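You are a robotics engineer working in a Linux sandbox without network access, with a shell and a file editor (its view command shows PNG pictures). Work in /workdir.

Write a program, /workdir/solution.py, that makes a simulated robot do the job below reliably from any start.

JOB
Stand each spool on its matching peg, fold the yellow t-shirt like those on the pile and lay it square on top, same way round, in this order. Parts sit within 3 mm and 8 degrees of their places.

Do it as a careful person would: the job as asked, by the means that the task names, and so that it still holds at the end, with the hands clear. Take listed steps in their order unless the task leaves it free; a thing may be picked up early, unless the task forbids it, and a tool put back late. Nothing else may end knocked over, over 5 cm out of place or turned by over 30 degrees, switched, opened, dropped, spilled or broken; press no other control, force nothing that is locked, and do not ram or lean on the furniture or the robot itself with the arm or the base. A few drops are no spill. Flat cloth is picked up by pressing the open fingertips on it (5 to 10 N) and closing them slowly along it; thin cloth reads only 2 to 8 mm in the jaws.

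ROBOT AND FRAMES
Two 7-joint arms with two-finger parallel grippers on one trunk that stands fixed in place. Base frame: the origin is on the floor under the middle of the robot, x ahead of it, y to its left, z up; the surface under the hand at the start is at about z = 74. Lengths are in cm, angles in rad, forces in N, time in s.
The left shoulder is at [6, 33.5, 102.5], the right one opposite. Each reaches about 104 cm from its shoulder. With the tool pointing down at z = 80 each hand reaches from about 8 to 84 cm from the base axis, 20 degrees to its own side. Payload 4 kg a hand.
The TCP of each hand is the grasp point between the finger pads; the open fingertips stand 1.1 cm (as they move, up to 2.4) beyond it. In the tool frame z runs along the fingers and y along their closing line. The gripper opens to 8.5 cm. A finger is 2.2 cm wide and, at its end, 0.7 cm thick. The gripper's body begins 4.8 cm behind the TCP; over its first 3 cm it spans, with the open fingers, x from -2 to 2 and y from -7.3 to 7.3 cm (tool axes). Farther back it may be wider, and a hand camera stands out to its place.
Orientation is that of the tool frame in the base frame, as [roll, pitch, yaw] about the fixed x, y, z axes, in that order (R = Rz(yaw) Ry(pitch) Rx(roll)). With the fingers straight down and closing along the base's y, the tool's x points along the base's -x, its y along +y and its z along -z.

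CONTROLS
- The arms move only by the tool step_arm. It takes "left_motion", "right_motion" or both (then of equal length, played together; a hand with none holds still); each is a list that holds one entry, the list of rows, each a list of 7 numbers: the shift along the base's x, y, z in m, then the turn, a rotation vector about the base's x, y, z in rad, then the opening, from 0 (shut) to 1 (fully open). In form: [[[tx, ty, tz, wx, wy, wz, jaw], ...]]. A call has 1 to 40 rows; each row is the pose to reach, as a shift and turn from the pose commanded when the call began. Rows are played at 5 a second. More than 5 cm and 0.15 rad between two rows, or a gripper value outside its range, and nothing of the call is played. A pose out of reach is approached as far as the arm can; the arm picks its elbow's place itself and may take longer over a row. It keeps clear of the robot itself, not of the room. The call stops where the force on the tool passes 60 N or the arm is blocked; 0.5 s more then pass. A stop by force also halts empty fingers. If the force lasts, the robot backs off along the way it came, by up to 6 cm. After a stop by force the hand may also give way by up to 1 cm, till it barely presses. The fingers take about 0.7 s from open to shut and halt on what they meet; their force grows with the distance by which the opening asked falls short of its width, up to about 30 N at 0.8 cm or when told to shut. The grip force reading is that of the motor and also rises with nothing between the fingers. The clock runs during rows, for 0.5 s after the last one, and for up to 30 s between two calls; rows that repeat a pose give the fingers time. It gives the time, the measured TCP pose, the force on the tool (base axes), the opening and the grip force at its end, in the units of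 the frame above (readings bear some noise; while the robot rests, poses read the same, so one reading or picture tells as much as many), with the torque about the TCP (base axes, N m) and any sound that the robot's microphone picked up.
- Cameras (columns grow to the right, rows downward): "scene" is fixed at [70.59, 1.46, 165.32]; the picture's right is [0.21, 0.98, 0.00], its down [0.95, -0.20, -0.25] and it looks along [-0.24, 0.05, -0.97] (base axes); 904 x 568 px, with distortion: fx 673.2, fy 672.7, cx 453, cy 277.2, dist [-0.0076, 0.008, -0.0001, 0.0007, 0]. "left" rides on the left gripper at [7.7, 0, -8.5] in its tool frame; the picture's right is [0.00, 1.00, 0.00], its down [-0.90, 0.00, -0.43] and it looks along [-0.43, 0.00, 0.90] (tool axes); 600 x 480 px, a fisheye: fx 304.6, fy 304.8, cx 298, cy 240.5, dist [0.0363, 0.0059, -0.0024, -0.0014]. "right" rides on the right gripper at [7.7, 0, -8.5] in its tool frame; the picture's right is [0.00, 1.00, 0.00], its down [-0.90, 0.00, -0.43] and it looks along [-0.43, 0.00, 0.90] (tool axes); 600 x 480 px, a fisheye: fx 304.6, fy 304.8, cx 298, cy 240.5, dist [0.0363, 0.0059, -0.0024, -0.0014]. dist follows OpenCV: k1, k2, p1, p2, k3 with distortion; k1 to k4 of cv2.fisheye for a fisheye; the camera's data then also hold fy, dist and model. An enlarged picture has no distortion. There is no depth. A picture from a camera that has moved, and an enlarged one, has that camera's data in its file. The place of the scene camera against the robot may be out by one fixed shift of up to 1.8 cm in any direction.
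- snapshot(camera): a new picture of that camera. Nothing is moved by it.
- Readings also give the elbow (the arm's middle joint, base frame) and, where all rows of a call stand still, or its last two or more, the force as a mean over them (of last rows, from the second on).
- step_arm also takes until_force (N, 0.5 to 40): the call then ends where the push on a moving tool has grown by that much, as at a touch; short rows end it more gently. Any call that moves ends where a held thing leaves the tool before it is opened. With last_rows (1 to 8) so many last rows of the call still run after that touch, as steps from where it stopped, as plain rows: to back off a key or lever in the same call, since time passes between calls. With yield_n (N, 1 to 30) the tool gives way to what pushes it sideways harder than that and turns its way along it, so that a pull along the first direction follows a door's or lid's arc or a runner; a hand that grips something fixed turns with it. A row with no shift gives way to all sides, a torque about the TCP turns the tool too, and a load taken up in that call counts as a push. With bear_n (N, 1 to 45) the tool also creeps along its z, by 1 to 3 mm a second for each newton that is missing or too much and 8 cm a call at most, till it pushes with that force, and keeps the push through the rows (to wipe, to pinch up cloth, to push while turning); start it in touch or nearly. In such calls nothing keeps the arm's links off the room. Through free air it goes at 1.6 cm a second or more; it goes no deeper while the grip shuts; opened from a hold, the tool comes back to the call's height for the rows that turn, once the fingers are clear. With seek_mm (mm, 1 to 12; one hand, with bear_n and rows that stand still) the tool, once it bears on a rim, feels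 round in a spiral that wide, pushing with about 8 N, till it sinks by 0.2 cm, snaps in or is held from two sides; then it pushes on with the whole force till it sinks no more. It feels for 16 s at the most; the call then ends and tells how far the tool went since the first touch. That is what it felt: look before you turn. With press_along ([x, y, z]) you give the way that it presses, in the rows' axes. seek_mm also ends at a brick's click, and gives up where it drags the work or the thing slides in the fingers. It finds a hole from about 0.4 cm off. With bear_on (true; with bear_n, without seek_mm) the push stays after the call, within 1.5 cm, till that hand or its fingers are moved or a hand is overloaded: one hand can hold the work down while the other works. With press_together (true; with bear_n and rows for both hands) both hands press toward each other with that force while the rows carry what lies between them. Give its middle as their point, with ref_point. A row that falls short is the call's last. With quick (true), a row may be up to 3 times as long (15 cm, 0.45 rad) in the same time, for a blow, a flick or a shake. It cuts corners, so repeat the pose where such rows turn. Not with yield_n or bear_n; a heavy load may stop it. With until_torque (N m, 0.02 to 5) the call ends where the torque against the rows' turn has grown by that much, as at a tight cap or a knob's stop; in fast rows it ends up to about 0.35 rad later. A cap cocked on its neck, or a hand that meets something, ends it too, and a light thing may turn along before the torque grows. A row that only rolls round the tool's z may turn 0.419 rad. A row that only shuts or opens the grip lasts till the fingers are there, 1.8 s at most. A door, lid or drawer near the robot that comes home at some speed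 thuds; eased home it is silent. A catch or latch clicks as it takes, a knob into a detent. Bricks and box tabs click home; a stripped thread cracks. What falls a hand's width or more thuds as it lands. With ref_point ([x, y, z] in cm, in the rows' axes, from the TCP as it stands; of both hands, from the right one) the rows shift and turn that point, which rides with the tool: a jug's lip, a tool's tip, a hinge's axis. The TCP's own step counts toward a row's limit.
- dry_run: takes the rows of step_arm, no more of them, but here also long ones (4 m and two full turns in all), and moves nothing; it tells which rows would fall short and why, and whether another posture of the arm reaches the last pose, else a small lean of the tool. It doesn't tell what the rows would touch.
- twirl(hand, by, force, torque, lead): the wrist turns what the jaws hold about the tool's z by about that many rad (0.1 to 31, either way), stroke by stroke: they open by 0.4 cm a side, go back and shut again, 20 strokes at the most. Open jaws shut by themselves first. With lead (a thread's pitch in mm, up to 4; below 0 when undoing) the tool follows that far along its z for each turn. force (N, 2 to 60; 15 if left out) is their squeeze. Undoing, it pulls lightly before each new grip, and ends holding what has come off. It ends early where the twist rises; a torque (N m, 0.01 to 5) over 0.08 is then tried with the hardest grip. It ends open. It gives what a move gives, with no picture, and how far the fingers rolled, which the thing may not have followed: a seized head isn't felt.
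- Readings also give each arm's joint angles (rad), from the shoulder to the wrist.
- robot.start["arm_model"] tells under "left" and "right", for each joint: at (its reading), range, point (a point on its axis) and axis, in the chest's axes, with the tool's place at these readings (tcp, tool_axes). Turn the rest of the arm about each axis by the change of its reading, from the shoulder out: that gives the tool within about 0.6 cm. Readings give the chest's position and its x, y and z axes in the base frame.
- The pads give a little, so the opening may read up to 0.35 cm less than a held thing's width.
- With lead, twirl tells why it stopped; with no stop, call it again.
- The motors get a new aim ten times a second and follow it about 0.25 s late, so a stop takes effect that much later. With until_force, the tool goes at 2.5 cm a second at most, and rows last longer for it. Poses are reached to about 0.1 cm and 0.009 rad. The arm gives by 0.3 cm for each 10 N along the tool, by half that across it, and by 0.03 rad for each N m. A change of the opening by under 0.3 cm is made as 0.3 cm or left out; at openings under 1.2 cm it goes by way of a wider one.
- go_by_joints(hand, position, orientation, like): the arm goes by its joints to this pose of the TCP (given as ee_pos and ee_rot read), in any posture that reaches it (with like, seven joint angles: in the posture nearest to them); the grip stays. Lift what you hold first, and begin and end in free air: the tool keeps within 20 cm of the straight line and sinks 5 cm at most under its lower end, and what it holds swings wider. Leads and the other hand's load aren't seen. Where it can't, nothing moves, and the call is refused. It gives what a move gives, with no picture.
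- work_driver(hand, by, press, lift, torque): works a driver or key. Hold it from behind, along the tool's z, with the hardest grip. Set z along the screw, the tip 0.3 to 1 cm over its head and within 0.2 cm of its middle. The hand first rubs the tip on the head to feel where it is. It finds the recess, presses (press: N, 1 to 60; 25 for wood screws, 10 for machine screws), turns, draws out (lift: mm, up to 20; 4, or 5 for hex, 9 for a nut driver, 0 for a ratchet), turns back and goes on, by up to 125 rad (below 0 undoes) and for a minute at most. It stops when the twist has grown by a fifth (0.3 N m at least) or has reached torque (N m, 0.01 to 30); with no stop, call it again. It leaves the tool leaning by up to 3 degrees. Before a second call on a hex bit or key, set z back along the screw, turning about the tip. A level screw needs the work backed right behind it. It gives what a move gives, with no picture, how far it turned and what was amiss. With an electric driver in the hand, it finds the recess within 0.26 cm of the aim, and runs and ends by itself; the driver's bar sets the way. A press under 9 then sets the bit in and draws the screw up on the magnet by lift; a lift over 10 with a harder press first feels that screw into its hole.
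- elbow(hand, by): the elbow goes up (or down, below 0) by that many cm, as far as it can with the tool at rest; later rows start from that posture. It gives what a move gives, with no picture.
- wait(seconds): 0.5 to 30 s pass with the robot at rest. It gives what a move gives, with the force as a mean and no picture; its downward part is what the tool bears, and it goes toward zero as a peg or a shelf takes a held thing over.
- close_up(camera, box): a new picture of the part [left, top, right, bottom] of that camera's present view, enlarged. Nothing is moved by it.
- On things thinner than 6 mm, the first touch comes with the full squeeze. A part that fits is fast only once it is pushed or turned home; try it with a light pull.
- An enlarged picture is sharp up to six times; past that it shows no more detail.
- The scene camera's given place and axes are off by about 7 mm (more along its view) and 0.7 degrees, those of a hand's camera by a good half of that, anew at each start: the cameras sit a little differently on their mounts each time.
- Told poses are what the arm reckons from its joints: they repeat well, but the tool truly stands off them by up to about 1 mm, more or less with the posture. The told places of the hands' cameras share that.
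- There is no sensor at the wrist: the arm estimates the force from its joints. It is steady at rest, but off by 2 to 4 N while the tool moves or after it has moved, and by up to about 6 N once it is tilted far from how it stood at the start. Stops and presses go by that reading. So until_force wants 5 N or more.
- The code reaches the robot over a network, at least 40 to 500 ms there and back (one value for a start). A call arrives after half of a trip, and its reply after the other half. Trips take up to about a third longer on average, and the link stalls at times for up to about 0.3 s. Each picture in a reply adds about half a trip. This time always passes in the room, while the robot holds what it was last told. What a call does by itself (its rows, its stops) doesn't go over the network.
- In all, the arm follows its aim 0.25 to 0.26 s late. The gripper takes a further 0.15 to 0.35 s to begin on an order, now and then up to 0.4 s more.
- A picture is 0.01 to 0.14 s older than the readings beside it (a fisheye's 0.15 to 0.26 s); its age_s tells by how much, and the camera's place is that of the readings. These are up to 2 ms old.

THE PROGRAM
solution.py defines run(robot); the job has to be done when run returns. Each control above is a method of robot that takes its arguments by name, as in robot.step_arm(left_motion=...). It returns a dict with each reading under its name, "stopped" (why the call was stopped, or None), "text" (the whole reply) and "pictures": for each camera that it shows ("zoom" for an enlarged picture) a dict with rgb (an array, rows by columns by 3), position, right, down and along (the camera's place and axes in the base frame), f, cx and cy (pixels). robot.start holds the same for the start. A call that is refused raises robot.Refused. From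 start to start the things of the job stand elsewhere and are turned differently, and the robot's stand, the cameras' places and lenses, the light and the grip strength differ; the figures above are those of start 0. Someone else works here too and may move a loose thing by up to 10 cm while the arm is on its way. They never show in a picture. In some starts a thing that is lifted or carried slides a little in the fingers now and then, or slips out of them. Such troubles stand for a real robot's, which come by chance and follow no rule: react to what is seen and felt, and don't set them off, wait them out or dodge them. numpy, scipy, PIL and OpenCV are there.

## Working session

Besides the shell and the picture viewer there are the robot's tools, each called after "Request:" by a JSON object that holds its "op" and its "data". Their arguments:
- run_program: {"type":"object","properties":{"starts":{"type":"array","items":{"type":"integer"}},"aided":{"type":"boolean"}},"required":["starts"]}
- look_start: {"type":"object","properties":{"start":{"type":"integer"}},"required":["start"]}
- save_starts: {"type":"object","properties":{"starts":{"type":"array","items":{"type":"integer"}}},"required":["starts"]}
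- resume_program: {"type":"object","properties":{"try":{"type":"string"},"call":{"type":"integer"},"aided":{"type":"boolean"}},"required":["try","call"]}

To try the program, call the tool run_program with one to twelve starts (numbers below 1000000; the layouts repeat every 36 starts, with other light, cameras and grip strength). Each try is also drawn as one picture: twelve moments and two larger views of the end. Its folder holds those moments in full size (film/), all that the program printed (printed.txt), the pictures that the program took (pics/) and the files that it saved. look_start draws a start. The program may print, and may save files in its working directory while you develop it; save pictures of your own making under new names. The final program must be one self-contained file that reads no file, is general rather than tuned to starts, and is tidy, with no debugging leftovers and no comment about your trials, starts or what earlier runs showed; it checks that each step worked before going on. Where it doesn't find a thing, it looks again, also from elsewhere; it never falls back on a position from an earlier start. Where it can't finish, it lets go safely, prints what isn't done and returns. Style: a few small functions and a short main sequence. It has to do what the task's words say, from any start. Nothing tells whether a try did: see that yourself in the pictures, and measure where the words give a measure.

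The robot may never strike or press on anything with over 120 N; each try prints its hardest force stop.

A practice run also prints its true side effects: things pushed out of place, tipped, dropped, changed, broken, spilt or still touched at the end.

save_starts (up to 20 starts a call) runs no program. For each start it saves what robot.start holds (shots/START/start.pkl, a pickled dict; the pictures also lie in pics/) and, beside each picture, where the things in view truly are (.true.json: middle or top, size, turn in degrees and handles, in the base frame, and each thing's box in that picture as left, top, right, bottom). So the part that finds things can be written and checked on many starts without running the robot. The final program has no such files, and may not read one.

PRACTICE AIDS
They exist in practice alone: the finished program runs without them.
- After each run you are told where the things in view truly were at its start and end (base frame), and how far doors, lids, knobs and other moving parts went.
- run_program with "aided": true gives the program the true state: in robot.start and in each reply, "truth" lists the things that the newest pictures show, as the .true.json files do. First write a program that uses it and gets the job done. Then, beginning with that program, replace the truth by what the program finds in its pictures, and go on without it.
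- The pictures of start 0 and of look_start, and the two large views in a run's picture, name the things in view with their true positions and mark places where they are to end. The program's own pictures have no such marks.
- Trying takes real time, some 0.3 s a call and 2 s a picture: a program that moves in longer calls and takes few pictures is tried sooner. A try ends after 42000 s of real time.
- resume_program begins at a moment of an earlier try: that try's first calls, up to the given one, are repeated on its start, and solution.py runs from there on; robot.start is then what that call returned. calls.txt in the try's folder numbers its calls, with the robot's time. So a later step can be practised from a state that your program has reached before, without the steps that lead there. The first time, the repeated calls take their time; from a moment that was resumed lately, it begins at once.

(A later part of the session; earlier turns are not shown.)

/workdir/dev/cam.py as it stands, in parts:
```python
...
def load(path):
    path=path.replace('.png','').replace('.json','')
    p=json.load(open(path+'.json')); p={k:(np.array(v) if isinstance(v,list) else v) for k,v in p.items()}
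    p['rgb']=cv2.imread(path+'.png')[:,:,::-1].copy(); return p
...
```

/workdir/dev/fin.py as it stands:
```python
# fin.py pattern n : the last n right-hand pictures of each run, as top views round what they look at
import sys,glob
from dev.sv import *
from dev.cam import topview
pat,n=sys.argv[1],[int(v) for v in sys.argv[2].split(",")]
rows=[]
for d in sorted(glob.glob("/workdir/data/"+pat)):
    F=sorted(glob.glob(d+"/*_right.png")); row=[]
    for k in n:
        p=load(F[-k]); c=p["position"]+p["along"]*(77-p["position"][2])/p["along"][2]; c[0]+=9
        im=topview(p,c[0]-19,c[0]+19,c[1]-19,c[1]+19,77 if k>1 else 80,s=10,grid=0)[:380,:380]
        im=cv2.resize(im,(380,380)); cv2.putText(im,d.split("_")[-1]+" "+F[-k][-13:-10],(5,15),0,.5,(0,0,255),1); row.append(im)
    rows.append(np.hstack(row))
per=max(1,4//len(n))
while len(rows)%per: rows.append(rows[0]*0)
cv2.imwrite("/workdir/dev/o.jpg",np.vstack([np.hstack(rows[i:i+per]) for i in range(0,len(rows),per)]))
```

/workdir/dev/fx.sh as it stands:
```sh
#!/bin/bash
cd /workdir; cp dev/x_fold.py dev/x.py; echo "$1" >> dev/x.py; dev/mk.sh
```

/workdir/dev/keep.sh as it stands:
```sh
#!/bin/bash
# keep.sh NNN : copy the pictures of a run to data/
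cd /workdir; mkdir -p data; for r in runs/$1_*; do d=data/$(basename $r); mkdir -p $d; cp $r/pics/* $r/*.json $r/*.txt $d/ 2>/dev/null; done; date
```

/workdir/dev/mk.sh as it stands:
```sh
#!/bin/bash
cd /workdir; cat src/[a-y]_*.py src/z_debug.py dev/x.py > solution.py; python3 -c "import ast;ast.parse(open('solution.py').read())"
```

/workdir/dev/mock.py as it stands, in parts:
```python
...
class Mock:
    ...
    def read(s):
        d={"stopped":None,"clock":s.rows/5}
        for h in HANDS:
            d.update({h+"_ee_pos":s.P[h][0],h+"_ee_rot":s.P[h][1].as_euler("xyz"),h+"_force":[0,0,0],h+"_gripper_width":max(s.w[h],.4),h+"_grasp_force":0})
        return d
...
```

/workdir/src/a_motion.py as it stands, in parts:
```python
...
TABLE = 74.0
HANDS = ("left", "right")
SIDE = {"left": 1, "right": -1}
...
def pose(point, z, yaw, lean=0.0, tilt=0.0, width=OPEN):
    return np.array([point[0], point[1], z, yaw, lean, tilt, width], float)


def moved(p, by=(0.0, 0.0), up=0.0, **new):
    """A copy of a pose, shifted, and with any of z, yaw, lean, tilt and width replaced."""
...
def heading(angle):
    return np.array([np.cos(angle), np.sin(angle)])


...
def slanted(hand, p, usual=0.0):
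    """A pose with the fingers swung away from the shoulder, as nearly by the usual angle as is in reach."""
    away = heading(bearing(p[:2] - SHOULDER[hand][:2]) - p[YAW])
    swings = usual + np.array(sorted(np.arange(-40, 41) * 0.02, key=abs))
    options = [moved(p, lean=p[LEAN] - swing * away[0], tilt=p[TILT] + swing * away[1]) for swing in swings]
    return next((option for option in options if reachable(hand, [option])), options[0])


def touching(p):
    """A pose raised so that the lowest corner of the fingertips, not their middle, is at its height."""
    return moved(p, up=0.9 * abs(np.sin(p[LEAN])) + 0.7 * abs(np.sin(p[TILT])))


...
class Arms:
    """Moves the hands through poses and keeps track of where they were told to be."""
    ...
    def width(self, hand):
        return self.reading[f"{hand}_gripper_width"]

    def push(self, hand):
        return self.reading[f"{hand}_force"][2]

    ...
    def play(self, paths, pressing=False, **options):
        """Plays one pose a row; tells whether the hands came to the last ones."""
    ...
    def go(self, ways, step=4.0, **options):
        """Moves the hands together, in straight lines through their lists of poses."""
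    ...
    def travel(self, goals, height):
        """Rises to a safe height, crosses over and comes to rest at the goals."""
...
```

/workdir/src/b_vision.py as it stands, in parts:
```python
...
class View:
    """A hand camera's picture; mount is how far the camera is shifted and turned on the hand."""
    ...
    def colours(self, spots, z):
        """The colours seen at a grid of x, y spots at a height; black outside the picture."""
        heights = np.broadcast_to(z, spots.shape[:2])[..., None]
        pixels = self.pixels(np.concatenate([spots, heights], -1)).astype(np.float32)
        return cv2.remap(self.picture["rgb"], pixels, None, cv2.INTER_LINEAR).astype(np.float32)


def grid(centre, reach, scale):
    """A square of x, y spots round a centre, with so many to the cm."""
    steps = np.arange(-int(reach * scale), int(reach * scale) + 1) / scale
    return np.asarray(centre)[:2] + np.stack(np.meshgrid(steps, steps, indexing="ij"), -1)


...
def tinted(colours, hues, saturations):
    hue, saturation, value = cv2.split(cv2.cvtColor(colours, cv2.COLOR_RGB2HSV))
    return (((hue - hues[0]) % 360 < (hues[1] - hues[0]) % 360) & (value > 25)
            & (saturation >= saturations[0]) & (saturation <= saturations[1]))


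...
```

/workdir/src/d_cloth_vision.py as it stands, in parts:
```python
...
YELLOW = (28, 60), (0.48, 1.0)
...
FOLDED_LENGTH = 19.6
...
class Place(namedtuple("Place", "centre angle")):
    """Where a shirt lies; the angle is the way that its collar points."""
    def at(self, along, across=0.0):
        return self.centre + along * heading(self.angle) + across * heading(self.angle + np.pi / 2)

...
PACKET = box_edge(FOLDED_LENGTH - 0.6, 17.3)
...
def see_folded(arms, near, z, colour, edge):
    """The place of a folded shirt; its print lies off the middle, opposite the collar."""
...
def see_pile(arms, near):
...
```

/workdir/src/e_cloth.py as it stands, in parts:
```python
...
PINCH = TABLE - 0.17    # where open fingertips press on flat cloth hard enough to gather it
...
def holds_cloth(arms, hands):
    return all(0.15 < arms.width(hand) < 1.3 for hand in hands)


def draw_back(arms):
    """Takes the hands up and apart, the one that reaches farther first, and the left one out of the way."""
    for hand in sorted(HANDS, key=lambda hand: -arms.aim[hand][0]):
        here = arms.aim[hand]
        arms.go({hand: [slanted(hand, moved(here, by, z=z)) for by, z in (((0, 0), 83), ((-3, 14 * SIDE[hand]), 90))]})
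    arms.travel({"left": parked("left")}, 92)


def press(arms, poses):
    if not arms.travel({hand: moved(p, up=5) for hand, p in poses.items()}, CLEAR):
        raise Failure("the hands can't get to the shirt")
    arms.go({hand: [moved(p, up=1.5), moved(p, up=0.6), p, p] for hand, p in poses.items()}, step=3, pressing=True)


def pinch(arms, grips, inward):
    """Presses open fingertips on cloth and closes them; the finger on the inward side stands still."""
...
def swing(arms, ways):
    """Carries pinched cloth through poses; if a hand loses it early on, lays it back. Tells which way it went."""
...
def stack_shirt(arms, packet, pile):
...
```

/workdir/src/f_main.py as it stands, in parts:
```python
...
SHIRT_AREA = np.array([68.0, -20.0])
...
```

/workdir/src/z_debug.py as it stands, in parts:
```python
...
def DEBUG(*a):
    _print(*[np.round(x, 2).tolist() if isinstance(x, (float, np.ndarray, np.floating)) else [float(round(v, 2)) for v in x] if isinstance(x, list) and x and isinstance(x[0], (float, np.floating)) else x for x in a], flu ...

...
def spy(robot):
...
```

```bash
cd /workdir; dev/keep.sh 033; cut -c1-220 data/033_*/log.txt | tail -n +3; dev/py dev/fin.py '033_*' 6,2,1
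```

```text
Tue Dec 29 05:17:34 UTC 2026
pinch [0.53, 0.77] [3.1, 4.8] [-0.35, -0.35]
shirt 3 [59.3, -3.87] 1.89 [14.53, 11.81, 8.89, 0.78] extent [-9.2, -8.9] [9.27, 8.78]
   T c [-0.7, -0.3, 1.2] top 78.7 neck [7.1, -1.7, 0.8] corners [8.5, 3.7, 1.6] [8.8, -3.1, 1.8] [0.7, 4.1, 2.0] [1.4, -4.4, 1.1]
folded [58.97, -3.93] 2.41 misfit 1.1 print [-3.51, -0.08] extent [-8.74, -8.56] [9.07, 8.53]
   T c [-0.4, -0.3, 1.2] top 78.7 neck [7.5, -1.7, 0.8] corners [8.9, 3.7, 1.6] [9.1, -3.2, 1.8] [1.1, 4.2, 2.0] [1.6, -4.3, 1.1]
folded [57.46, -45.12] -6.04 misfit 1.28 print [-3.41, 0.07] extent [-9.29, -8.48] [9.44, 8.38]
   T c [-3.2, 40.8, 1.2] top 78.7 neck [4.8, 40.6, 0.8] corners [5.4, 46.1, 1.6] [6.6, 39.3, 1.8] [-2.3, 45.4, 2.0] [-0.6, 37.1, 1.1]
folded [57.34, -45.03] -6.25 misfit 1.27 print [-3.2, -0.15] extent [-9.26, -8.53] [9.39, 8.5]
   T c [-3.2, 40.7, 1.2] top 78.7 neck [4.8, 40.5, 0.8] corners [5.4, 46.0, 1.6] [6.6, 39.3, 1.8] [-2.4, 45.3, 2.0] [-0.6, 37.0, 1.1]
slid 0.45 0.8
folded [57.33, -45.0] -6.84 misfit 1.26 print [-3.2, -0.19] extent [-9.29, -8.46] [9.43, 8.56]
   T c [27.4, 0.3, 1.2] top 78.6 neck [35.3, -0.9, 0.7] corners [36.6, 4.5, 1.7] [37.2, -2.3, 1.8] [29.0, 4.7, 2.2] [29.5, -3.8, 1.2]
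folded [85.08, -47.71] -5.51 misfit 1.04 print [-3.76, -0.6] extent [-8.94, -8.55] [9.19, 8.52]
   T c [-0.5, -0.3, 1.2] top 78.6 neck [7.4, -1.7, 0.7] corners [8.8, 3.7, 1.7] [9.3, -3.1, 1.8] [1.2, 4.0, 2.2] [1.6, -4.5, 1.2]
scoop 0.53 1.7 0.0 0.55
drawn 0.41 -1.4
folded [60.97, -44.91] 1.69 misfit 5.95 print [-7.2, 0.11] extent [-12.06, -8.66] [7.37, 8.79]
   T c [-3.1, -0.0, 5.3] top 81.8 neck [4.5, -2.2, 4.6] corners [7.7, 3.2, 5.4] [7.2, -4.6, 5.4] [-0.7, 4.0, 6.2] [-1.0, -4.4, 5.4]
FINAL [3.6, 0.53] 8.52
```

View /workdir/dev/o.jpg

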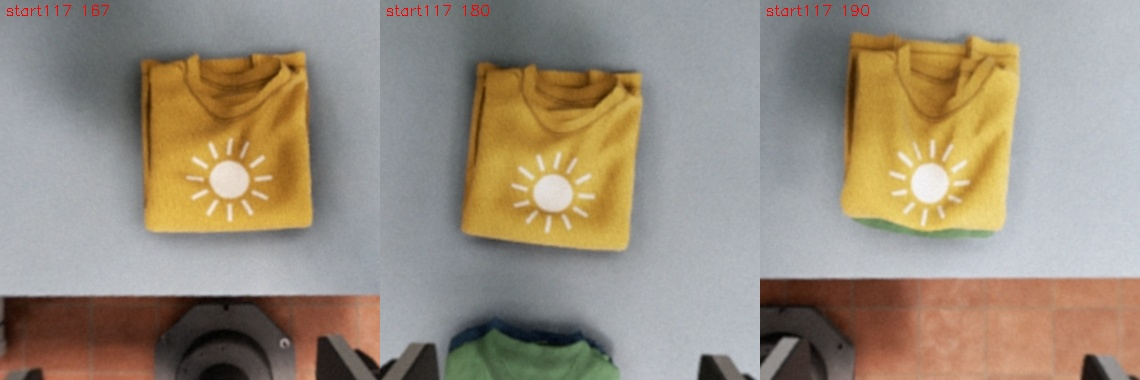

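```bash
cd /workdir; cat > dev/x_fold.py <<'E'

SHOTS = []
def shot(arms, hands=HANDS, box=(130, 200, 470, 480)):
    for h in hands:
        im = arms.robot.snapshot(camera=h)["pictures"][h]["rgb"][box[1]:box[3], box[0]:box[2], ::-1]
        SHOTS.append(cv2.resize(im, (340, 280)))
    ims = SHOTS + [SHOTS[0] * 0] * (-len(SHOTS) % 4)
    cv2.imwrite("shots.jpg", np.vstack([np.hstack(ims[i:i + 4]) for i in range(0, len(ims), 4)]))

def oblique(arms, packet, up=0):
    arms.travel({"right": slanted("right", pose(packet.centre + (0, -7), 84 + up, -4.71, -0.5))}, 90)
    shot(arms, ["right"], (130, 60, 470, 340))

def fold_collar(arms, shirt, deeper):
    crease = Place(shirt.at(19.1), shirt.angle + np.pi)
    onward = heading(crease.angle)
    def holds(hand, along, across, z, tilt=0.0, width=0.0):
        side = SIDE[hand]
        return pose(crease.at(along, side * across), z, crease.angle + 1.5 * np.pi * side, -0.35, tilt * side, width)
    grips = {hand: touching(holds(hand, MID, ACROSS, PINCH - deeper, 0.08, W)) for hand in HANDS}
    ways = {hand: [slanted(hand, holds(hand, w[0], SPREAD, TABLE + w[1], *w[2:])) for w in WAY] for hand in HANDS}
    ok = pinch(arms, grips, onward)
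    if PICS: shot(arms)
    way = swing(arms, ways) if ok else -1
    if PICS: shot(arms)
    arms.play({hand: [moved(arms.aim[hand], width=OPENING)] for hand in HANDS})
    if PICS: shot(arms)
    base = dict(arms.aim)
    arms.go({hand: [slanted(hand, moved(base[hand], way * s[0] * onward + SIDE[hand] * s[2] * heading(crease.angle + np.pi / 2), s[1])) for s in STROKE] for hand in HANDS}, step=1.5)
    if PICS: shot(arms)
    draw_back(arms)
    return Place(crease.at(FOLDED_LENGTH / 2), crease.angle) if way > 0 else shirt

def run(robot):
    spy(robot); arms = Arms(robot)
    arms.mount["right"] = np.array([8.94, -23.01, 21.5, 0.01, -0.08, 0.14]) / 100
    shirt = Place(np.array([66.83, -4.75]), np.radians(-180.67))
    shirt = fold_collar(arms, shirt, 0)
    packet = see_folded(arms, shirt.centre, TABLE + 2, YELLOW, PACKET)
    shot(arms, ["right"], (130, 0, 470, 280))
    oblique(arms, packet)
    if STACK:
        pile = see_pile(arms, SHIRT_AREA - (4, 36))
        try: stack_shirt(arms, packet, pile)
        except Failure as e: print(e)
        shot(arms, ["right"], (130, 0, 470, 280))
        oblique(arms, pile, 3)
STACK=False; PICS=False; SPREAD=7.25; MID=2.8; W=6; ACROSS=7.0; OPENING=2.5; STROKE=[(6,0,0),(6.6,5,0)]
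WAY=[(1.9,2),(-6,3),(-13.6,4),(-12.5,6),(-9,7.2),(-4,7.5),(0,7.5),(4,7.2),(8,6.2),(11.5,4.6),(14.3,2.8)]
E
cat > dev/res.sh <<'E'
#!/bin/bash
cd /workdir; r=$(ls -d runs/* | tail -1); n=$(basename $r); dev/keep.sh ${n%%_*}; cp $r/shots.jpg data/$n/; cp $r/shots.jpg dev/o.jpg; echo $n; grep -v "^   T c \[[^]]*\] top.*XX" $r/log.txt | tr -d , | cut -c1-200 | ${1:-cat}
E
chmod +x dev/res.sh; dev/fx.sh 'PICS=True'
```

```text
(no output)
```

Request:
{"op": "resume_program", "data": {"try": "030_start117", "call": 119, "aided": true}}

```text
start 117: the program ran to its end; ended at 291 s after 22 calls; force stops 0; side effects: none; picture: runs/034_start117/film.png
truly, at the start (base frame, cm): red spool middle [60.2, 20.0, 76.0], turned -47.0 degrees; white spool middle [67.5, 16.1, 76.0], turned -125.0 degrees; blue spool middle [52.6, 21.6, 76.0], turned -113.0 degrees; orange spool middle [70.3, 21.6, 76.0], turned 89.0 degrees; green spool middle [48.2, 15.5, 76.0], turned 17.0 degrees; yellow t-shirt middle [67.5, -10.0, 74.2], its own corners (two of the hem, then the upper outer ends) [[47.0, -25.0, 74.2], [47.0, 5.1, 74.3], [77.6, 13.1, 74.3], [77.6, -33.0, 74.3]], the middle of its top edge [85.5, -10.0, 74.2], 100% lying open; spool holder middle [64.0, 29.5, 76.3], turned 0.0 degrees
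truly, at the end (base frame, cm): red spool middle [54.7, 29.5, 77.6], turned -35.0 degrees; white spool middle [59.4, 29.6, 77.6], turned -108.0 degrees; blue spool middle [64.0, 29.6, 77.6], turned -99.0 degrees; orange spool middle [68.6, 29.6, 77.6], turned 73.0 degrees; green spool middle [73.2, 29.6, 77.6], turned 38.0 degrees; yellow t-shirt middle [58.9, -4.4, 75.2], its own corners (two of the hem, then the upper outer ends) [[67.9, -0.5, 75.5], [68.1, -7.5, 75.7], [60.0, 0.3, 75.8], [60.9, -8.9, 75.1]], the middle of its top edge [66.5, -6.1, 74.8], 26% lying open; folded green t-shirt middle [57.7, -45.1, 77.0], turned -97.0 degrees; folded blue t-shirt middle [58.2, -44.7, 75.0], turned -100.0 degrees; spool holder middle [64.0, 29.6, 76.3], turned 0.0 degrees
```

```bash
cd /workdir; dev/res.sh
```

```text
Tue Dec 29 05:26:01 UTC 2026
034_start117
pinch [0.65 0.6] [5.0 5.4] [-0.35 -0.35]
folded [59.07 -4.3] -1.48 misfit 1.32 print [-3.12 0.13] extent [-8.82 -8.59] [9.19 8.57]
   T c [-0.2 -0.1 1.2] top 78.9 neck [7.5 -1.6 0.8] corners [8.7 4.0 1.5] [9.1 -3.0 1.7] [0.8 4.6 1.8] [1.9 -4.6 1.1]
```

View /workdir/dev/o.jpg

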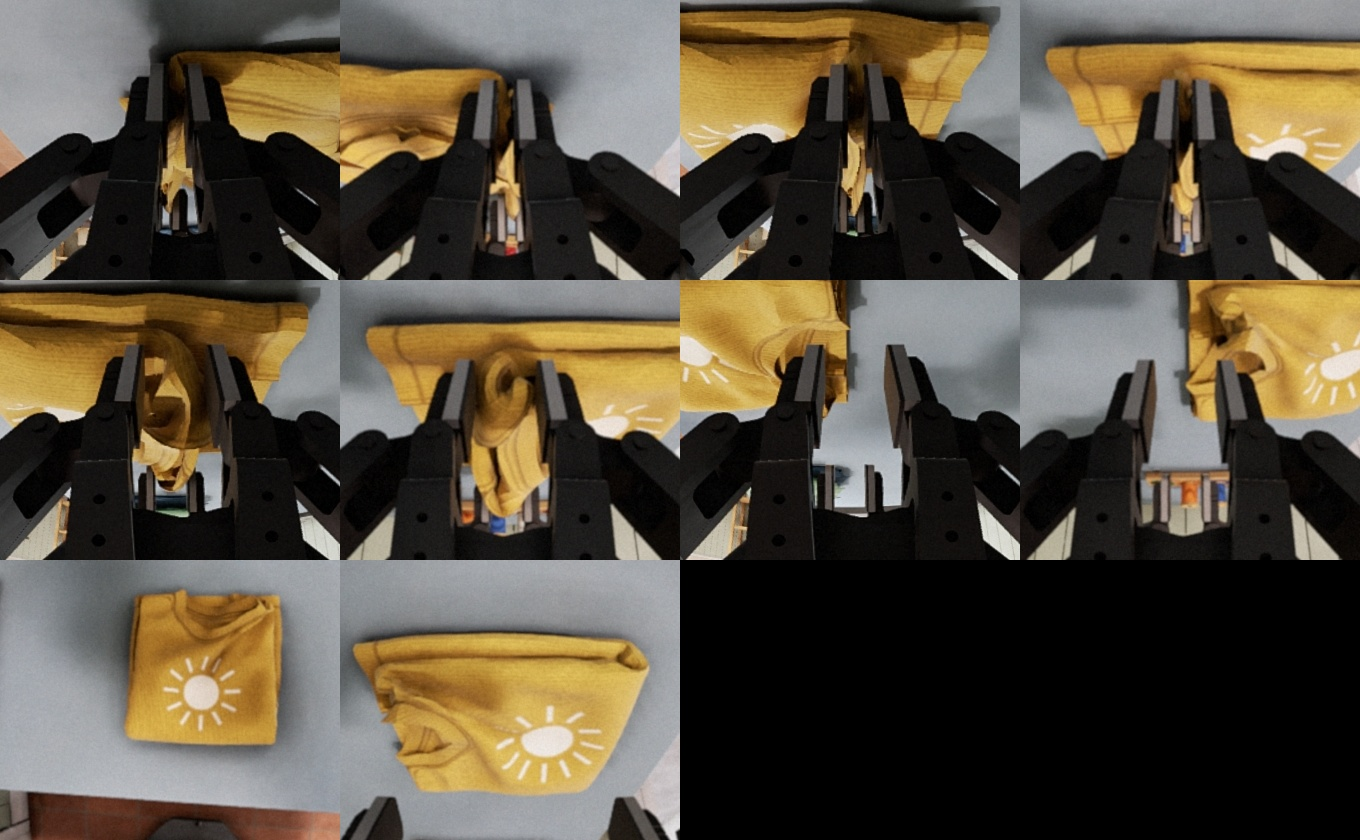

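```bash
cd /workdir; dev/fx.sh 'PICS=True; W=4.2; MID=1.9; STROKE=[(5,0,0),(5.5,5,0)]; WAY=[(1,2),(-7,3),(-15.2,4),(-14,6),(-10,7.2),(-4,7.5),(0,7.5),(4,7.3),(8,6.6),(12.5,4.8),(15.8,2.8)]'
```

```text
(no output)
```

Request:
{"op": "resume_program", "data": {"try": "030_start117", "call": 119, "aided": true}}

```text
start 117: the program ran to its end; ended at 291 s after 22 calls; force stops 0; side effects: none; picture: runs/035_start117/film.png
truly, at the start (base frame, cm): red spool middle [60.2, 20.0, 76.0], turned -47.0 degrees; white spool middle [67.5, 16.1, 76.0], turned -125.0 degrees; blue spool middle [52.6, 21.6, 76.0], turned -113.0 degrees; orange spool middle [70.3, 21.6, 76.0], turned 89.0 degrees; green spool middle [48.2, 15.5, 76.0], turned 17.0 degrees; yellow t-shirt middle [67.5, -10.0, 74.2], its own corners (two of the hem, then the upper outer ends) [[47.0, -25.0, 74.2], [47.0, 5.1, 74.3], [77.6, 13.1, 74.3], [77.6, -33.0, 74.3]], the middle of its top edge [85.5, -10.0, 74.2], 100% lying open; spool holder middle [64.0, 29.5, 76.3], turned 0.0 degrees
truly, at the end (base frame, cm): red spool middle [54.7, 29.5, 77.6], turned -35.0 degrees; white spool middle [59.4, 29.6, 77.6], turned -108.0 degrees; blue spool middle [64.0, 29.6, 77.6], turned -99.0 degrees; orange spool middle [68.6, 29.6, 77.6], turned 73.0 degrees; green spool middle [73.2, 29.6, 77.6], turned 38.0 degrees; yellow t-shirt middle [59.1, -4.8, 75.2], its own corners (two of the hem, then the upper outer ends) [[70.1, -1.2, 75.7], [70.3, -8.1, 75.8], [59.3, 0.3, 75.9], [59.8, -9.1, 74.9]], the middle of its top edge [66.2, -5.2, 74.8], 30% lying open; folded green t-shirt middle [57.7, -45.1, 77.0], turned -97.0 degrees; folded blue t-shirt middle [58.2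, -44.7, 75.0], turned -100.0 degrees; spool holder middle [64.0, 29.6, 76.3], turned 0.0 degrees
```

```bash
cd /workdir; dev/res.sh
```

```text
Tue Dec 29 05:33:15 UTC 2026
035_start117
pinch [0.41 0.31] [6.6 4.8] [-0.35 -0.35]
folded [60.55 -4.84] 0.06 misfit 1.69 print [-5.83 0.05] extent [-9.82 -8.61] [9.39 8.6]
   T c [-1.4 0.0 1.2] top 77.9 neck [5.7 -0.4 0.8] corners [9.6 3.6 1.7] [9.7 -3.3 1.8] [-1.2 5.1 1.9] [-0.8 -4.3 0.9]
```

View /workdir/dev/o.jpg

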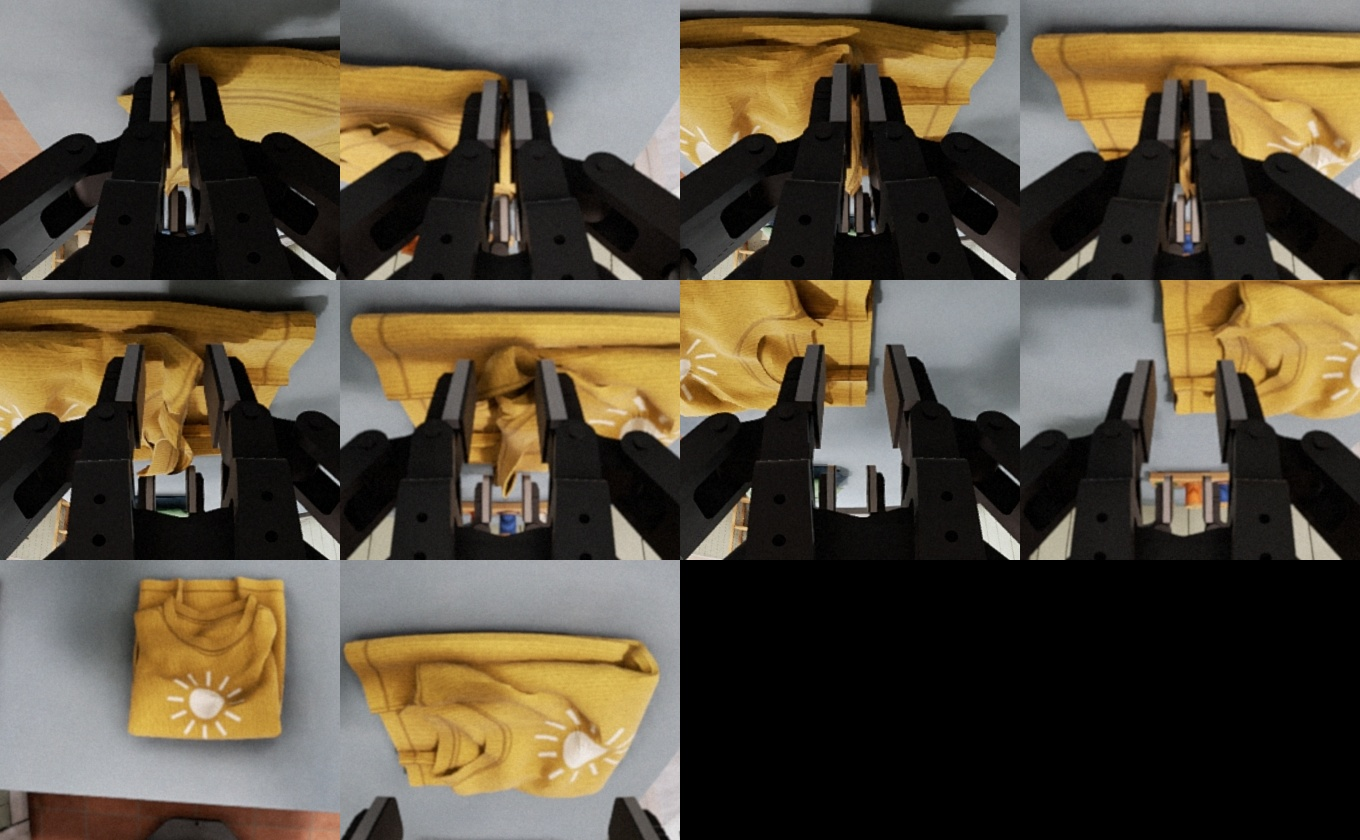

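```bash
cd /workdir; sed -i 's/    if PICS: shot(arms)\n    way/XX/' dev/x_fold.py; python3 - <<'E'
s=open('/workdir/dev/x_fold.py').read()
s=s.replace("    if PICS: shot(arms)\n    way =","    way =").replace("else -1\n    if PICS: shot(arms)\n","else -1\n").replace("step=1.5)\n    if PICS: shot(arms)\n","step=1.5, pressing=True)\n")
s=s.replace("PINCH - deeper, 0.08, W))","PINCH - deeper, TILT0, W))").replace("STACK=False;","TILT0=0.08; STACK=False;")
s=s.replace("    ok = pinch(arms, grips, onward)\n","""    if TILT0 < 0.2: ok = pinch(arms, grips, onward)
    else:
        sin, cos = np.sin(TILT0), np.cos(TILT0)
        def lower(hand, along, z, width):
            back = 5.615 - np.sqrt(5.715 ** 2 - (width / 2 - 0.5) ** 2)
            return touching(holds(hand, along + width / 2 * cos + back * sin, ACROSS, z + width / 2 * sin - back * cos, TILT0, width))
        press(arms, {h: lower(h, -1.0, TABLE + 0.0, W) for h in HANDS})
        arms.play({h: [lower(h, (MID + 1) * s - 1, TABLE, W * (1 - s)) for s in np.linspace(0, 0.8, 9)[1:]] + [lower(h, MID, TABLE + 0.1, 0)] * 2 for h in HANDS}, pressing=True)
        DEBUG("scooped", [arms.width(h) for h in HANDS], [arms.push(h) for h in HANDS])
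        ok = holds_cloth(arms, HANDS)
""")
open('/workdir/dev/x_fold.py','w').write(s)
E
dev/fx.sh 'PICS=True; STROKE=[(1,-1.0,0),(6.5,-1.2,0),(7,5,0)]'
```

```text
(no output)
```

Request:
{"op": "resume_program", "data": {"try": "030_start117", "call": 119, "aided": true}}

```text
start 117: the program ran to its end; ended at 291 s after 16 calls; force stops 0; side effects: none; picture: runs/036_start117/film.png
truly, at the start (base frame, cm): red spool middle [60.2, 20.0, 76.0], turned -47.0 degrees; white spool middle [67.5, 16.1, 76.0], turned -125.0 degrees; blue spool middle [52.6, 21.6, 76.0], turned -113.0 degrees; orange spool middle [70.3, 21.6, 76.0], turned 89.0 degrees; green spool middle [48.2, 15.5, 76.0], turned 17.0 degrees; yellow t-shirt middle [67.5, -10.0, 74.2], its own corners (two of the hem, then the upper outer ends) [[47.0, -25.0, 74.2], [47.0, 5.1, 74.3], [77.6, 13.1, 74.3], [77.6, -33.0, 74.3]], the middle of its top edge [85.5, -10.0, 74.2], 100% lying open; spool holder middle [64.0, 29.5, 76.3], turned 0.0 degrees
truly, at the end (base frame, cm): red spool middle [54.7, 29.5, 77.6], turned -35.0 degrees; white spool middle [59.4, 29.6, 77.6], turned -108.0 degrees; blue spool middle [64.0, 29.6, 77.6], turned -99.0 degrees; orange spool middle [68.6, 29.6, 77.6], turned 73.0 degrees; green spool middle [73.2, 29.6, 77.6], turned 38.0 degrees; yellow t-shirt middle [61.4, -3.9, 75.2], its own corners (two of the hem, then the upper outer ends) [[70.9, -1.3, 75.7], [70.2, -8.0, 75.7], [63.1, 0.6, 75.8], [62.8, -8.6, 75.1]], the middle of its top edge [68.6, -6.5, 74.8], 27% lying open; spool holder middle [64.0, 29.6, 76.3], turned 0.0 degrees; folded blue t-shirt middle [58.2, -44.7, 75.0], turned -100.0 degrees; folded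 green t-shirt middle [57.7, -45.1, 77.0], turned -97.0 degrees
```

```bash
cd /workdir; dev/res.sh; cp dev/o.jpg dev/o1.jpg; dev/fx.sh 'PICS=True; TILT0=0.5; W=5; MID=3.4; WAY=[(1,2,.5),(-7,3,.5),(-15.5,4,.5),(-14,6,.4),(-10,7.2,.3),(-4,7.5,.15),(0,7.5),(4,7.3),(8,6.6),(12.5,4.8),(16.3,2.6)]; STROKE=[(5,-.4,0),(5.5,5,0)]'
```

```text
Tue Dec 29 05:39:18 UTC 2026
036_start117
pinch [0.65 0.6] [5.0 5.4] [-0.35 -0.35]
folded [61.81 -3.75] -7.89 misfit 1.22 print [-3.15 -0.0] extent [-8.89 -8.67] [9.02 8.72]
   T c [-0.4 -0.2 1.2] top 78.6 neck [7.1 -1.8 0.8] corners [8.7 3.7 1.7] [8.9 -3.1 1.7] [0.7 4.5 1.8] [1.6 -4.7 1.1]
```

Request:
{"op": "resume_program", "data": {"try": "030_start117", "call": 119, "aided": true}}

```text
start 117: the program ran to its end; ended at 290 s after 16 calls; force stops 0; side effects: none; picture: runs/037_start117/film.png
truly, at the start (base frame, cm): red spool middle [60.2, 20.0, 76.0], turned -47.0 degrees; white spool middle [67.5, 16.1, 76.0], turned -125.0 degrees; blue spool middle [52.6, 21.6, 76.0], turned -113.0 degrees; orange spool middle [70.3, 21.6, 76.0], turned 89.0 degrees; green spool middle [48.2, 15.5, 76.0], turned 17.0 degrees; yellow t-shirt middle [67.5, -10.0, 74.2], its own corners (two of the hem, then the upper outer ends) [[47.0, -25.0, 74.2], [47.0, 5.1, 74.3], [77.6, 13.1, 74.3], [77.6, -33.0, 74.3]], the middle of its top edge [85.5, -10.0, 74.2], 100% lying open; spool holder middle [64.0, 29.5, 76.3], turned 0.0 degrees
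truly, at the end (base frame, cm): red spool middle [54.7, 29.5, 77.6], turned -35.0 degrees; white spool middle [59.4, 29.6, 77.6], turned -108.0 degrees; blue spool middle [64.0, 29.6, 77.6], turned -99.0 degrees; orange spool middle [68.6, 29.6, 77.6], turned 73.0 degrees; green spool middle [73.2, 29.6, 77.6], turned 38.0 degrees; yellow t-shirt middle [58.7, -4.5, 75.1], its own corners (two of the hem, then the upper outer ends) [[69.7, -0.4, 75.7], [70.1, -7.3, 75.8], [58.1, 0.6, 76.0], [58.8, -9.1, 75.0]], the middle of its top edge [66.4, -4.5, 74.8], 29% lying open; folded green t-shirt middle [57.7, -45.1, 77.0], turned -97.0 degrees; folded blue t-shirt middle [58.2, -44.7, 75.0], turned -100.0 degrees; spool holder middle [64.0, 29.6, 76.3], turned 0.0 degrees
```

```bash
cd /workdir; dev/res.sh; python3 -c "
import cv2,numpy as np
cv2.imwrite('dev/o.jpg',np.vstack([cv2.imread('dev/o1.jpg'),cv2.imread('dev/o.jpg')]))"
```

```text
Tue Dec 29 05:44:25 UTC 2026
037_start117
scooped [0.19 0.29] [0.8 -0.1]
folded [60.62 -4.39] 2.77 misfit 6.85 print [-6.1 -0.3] extent [-10.45 -8.66] [9.27 8.52]
   T c [-1.9 -0.0 1.1] top 77.1 neck [5.8 -0.4 0.8] corners [9.3 3.5 1.7] [9.3 -3.4 1.8] [-2.3 5.1 2.0] [-2.1 -4.6 1.0]
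```

View /workdir/dev/o.jpg

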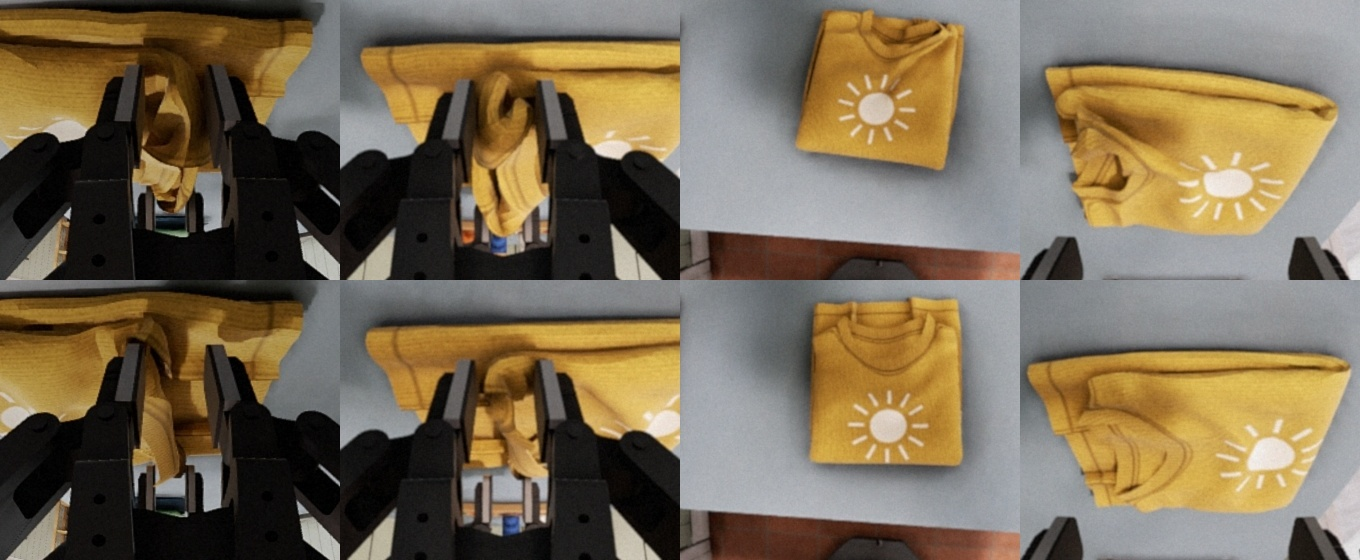

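```bash
cd /workdir; cat > dev/t15.py <<'E'
from dev.sv import *
for f in sorted(glob.glob("/workdir/src/[a-y]_*.py")): exec(open(f).read())
out=[]
for f,c,z in ((sorted(glob.glob("data/037_*/*_right.png"))[-3],(60,-4),76),(sorted(glob.glob("data/033_*/*_right.png"))[-1],(58,-45),80)):
    v=View(load(f),np.zeros(6)); sp=grid(c,14,10); col=v.colours(sp,z)
    m=tinted(col,*YELLOW); hsv=cv2.cvtColor(col,cv2.COLOR_RGB2HSV)
    inner=(np.abs(sp-c)<7).all(-1)
    print(np.percentile(hsv[inner],[0.5,2,10,50,90,98,99.5],axis=0).round(2).T, np.median(hsv[:10].reshape(-1,3),0))
    out+= [col[::-1,::-1,::-1].astype(np.uint8), cv2.cvtColor(np.uint8(m[::-1,::-1]*255),cv2.COLOR_GRAY2BGR)]
cv2.imwrite("dev/o.jpg",np.hstack(out))
E
dev/py dev/t15.py
```

```text
[[2.609e+01 2.884e+01 3.360e+01 3.618e+01 3.936e+01 4.075e+01 4.147e+01]
 [1.100e-01 1.200e-01 5.400e-01 7.400e-01 7.700e-01 8.000e-01 8.200e-01]
 [1.320e+02 1.400e+02 1.550e+02 1.730e+02 1.970e+02 2.150e+02 2.210e+02]] [2.1428572e+02 4.5197740e-02 1.6500000e+02]
[[0.000e+00 3.000e+01 3.541e+01 4.161e+01 4.569e+01 4.684e+01 3.000e+02]
 [1.000e-02 2.000e-02 3.500e-01 6.500e-01 7.300e-01 7.800e-01 8.000e-01]
 [1.190e+02 1.380e+02 1.700e+02 2.050e+02 2.320e+02 2.430e+02 2.450e+02]] [2.1500000e+02 4.8780486e-02 2.0700000e+02]
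```

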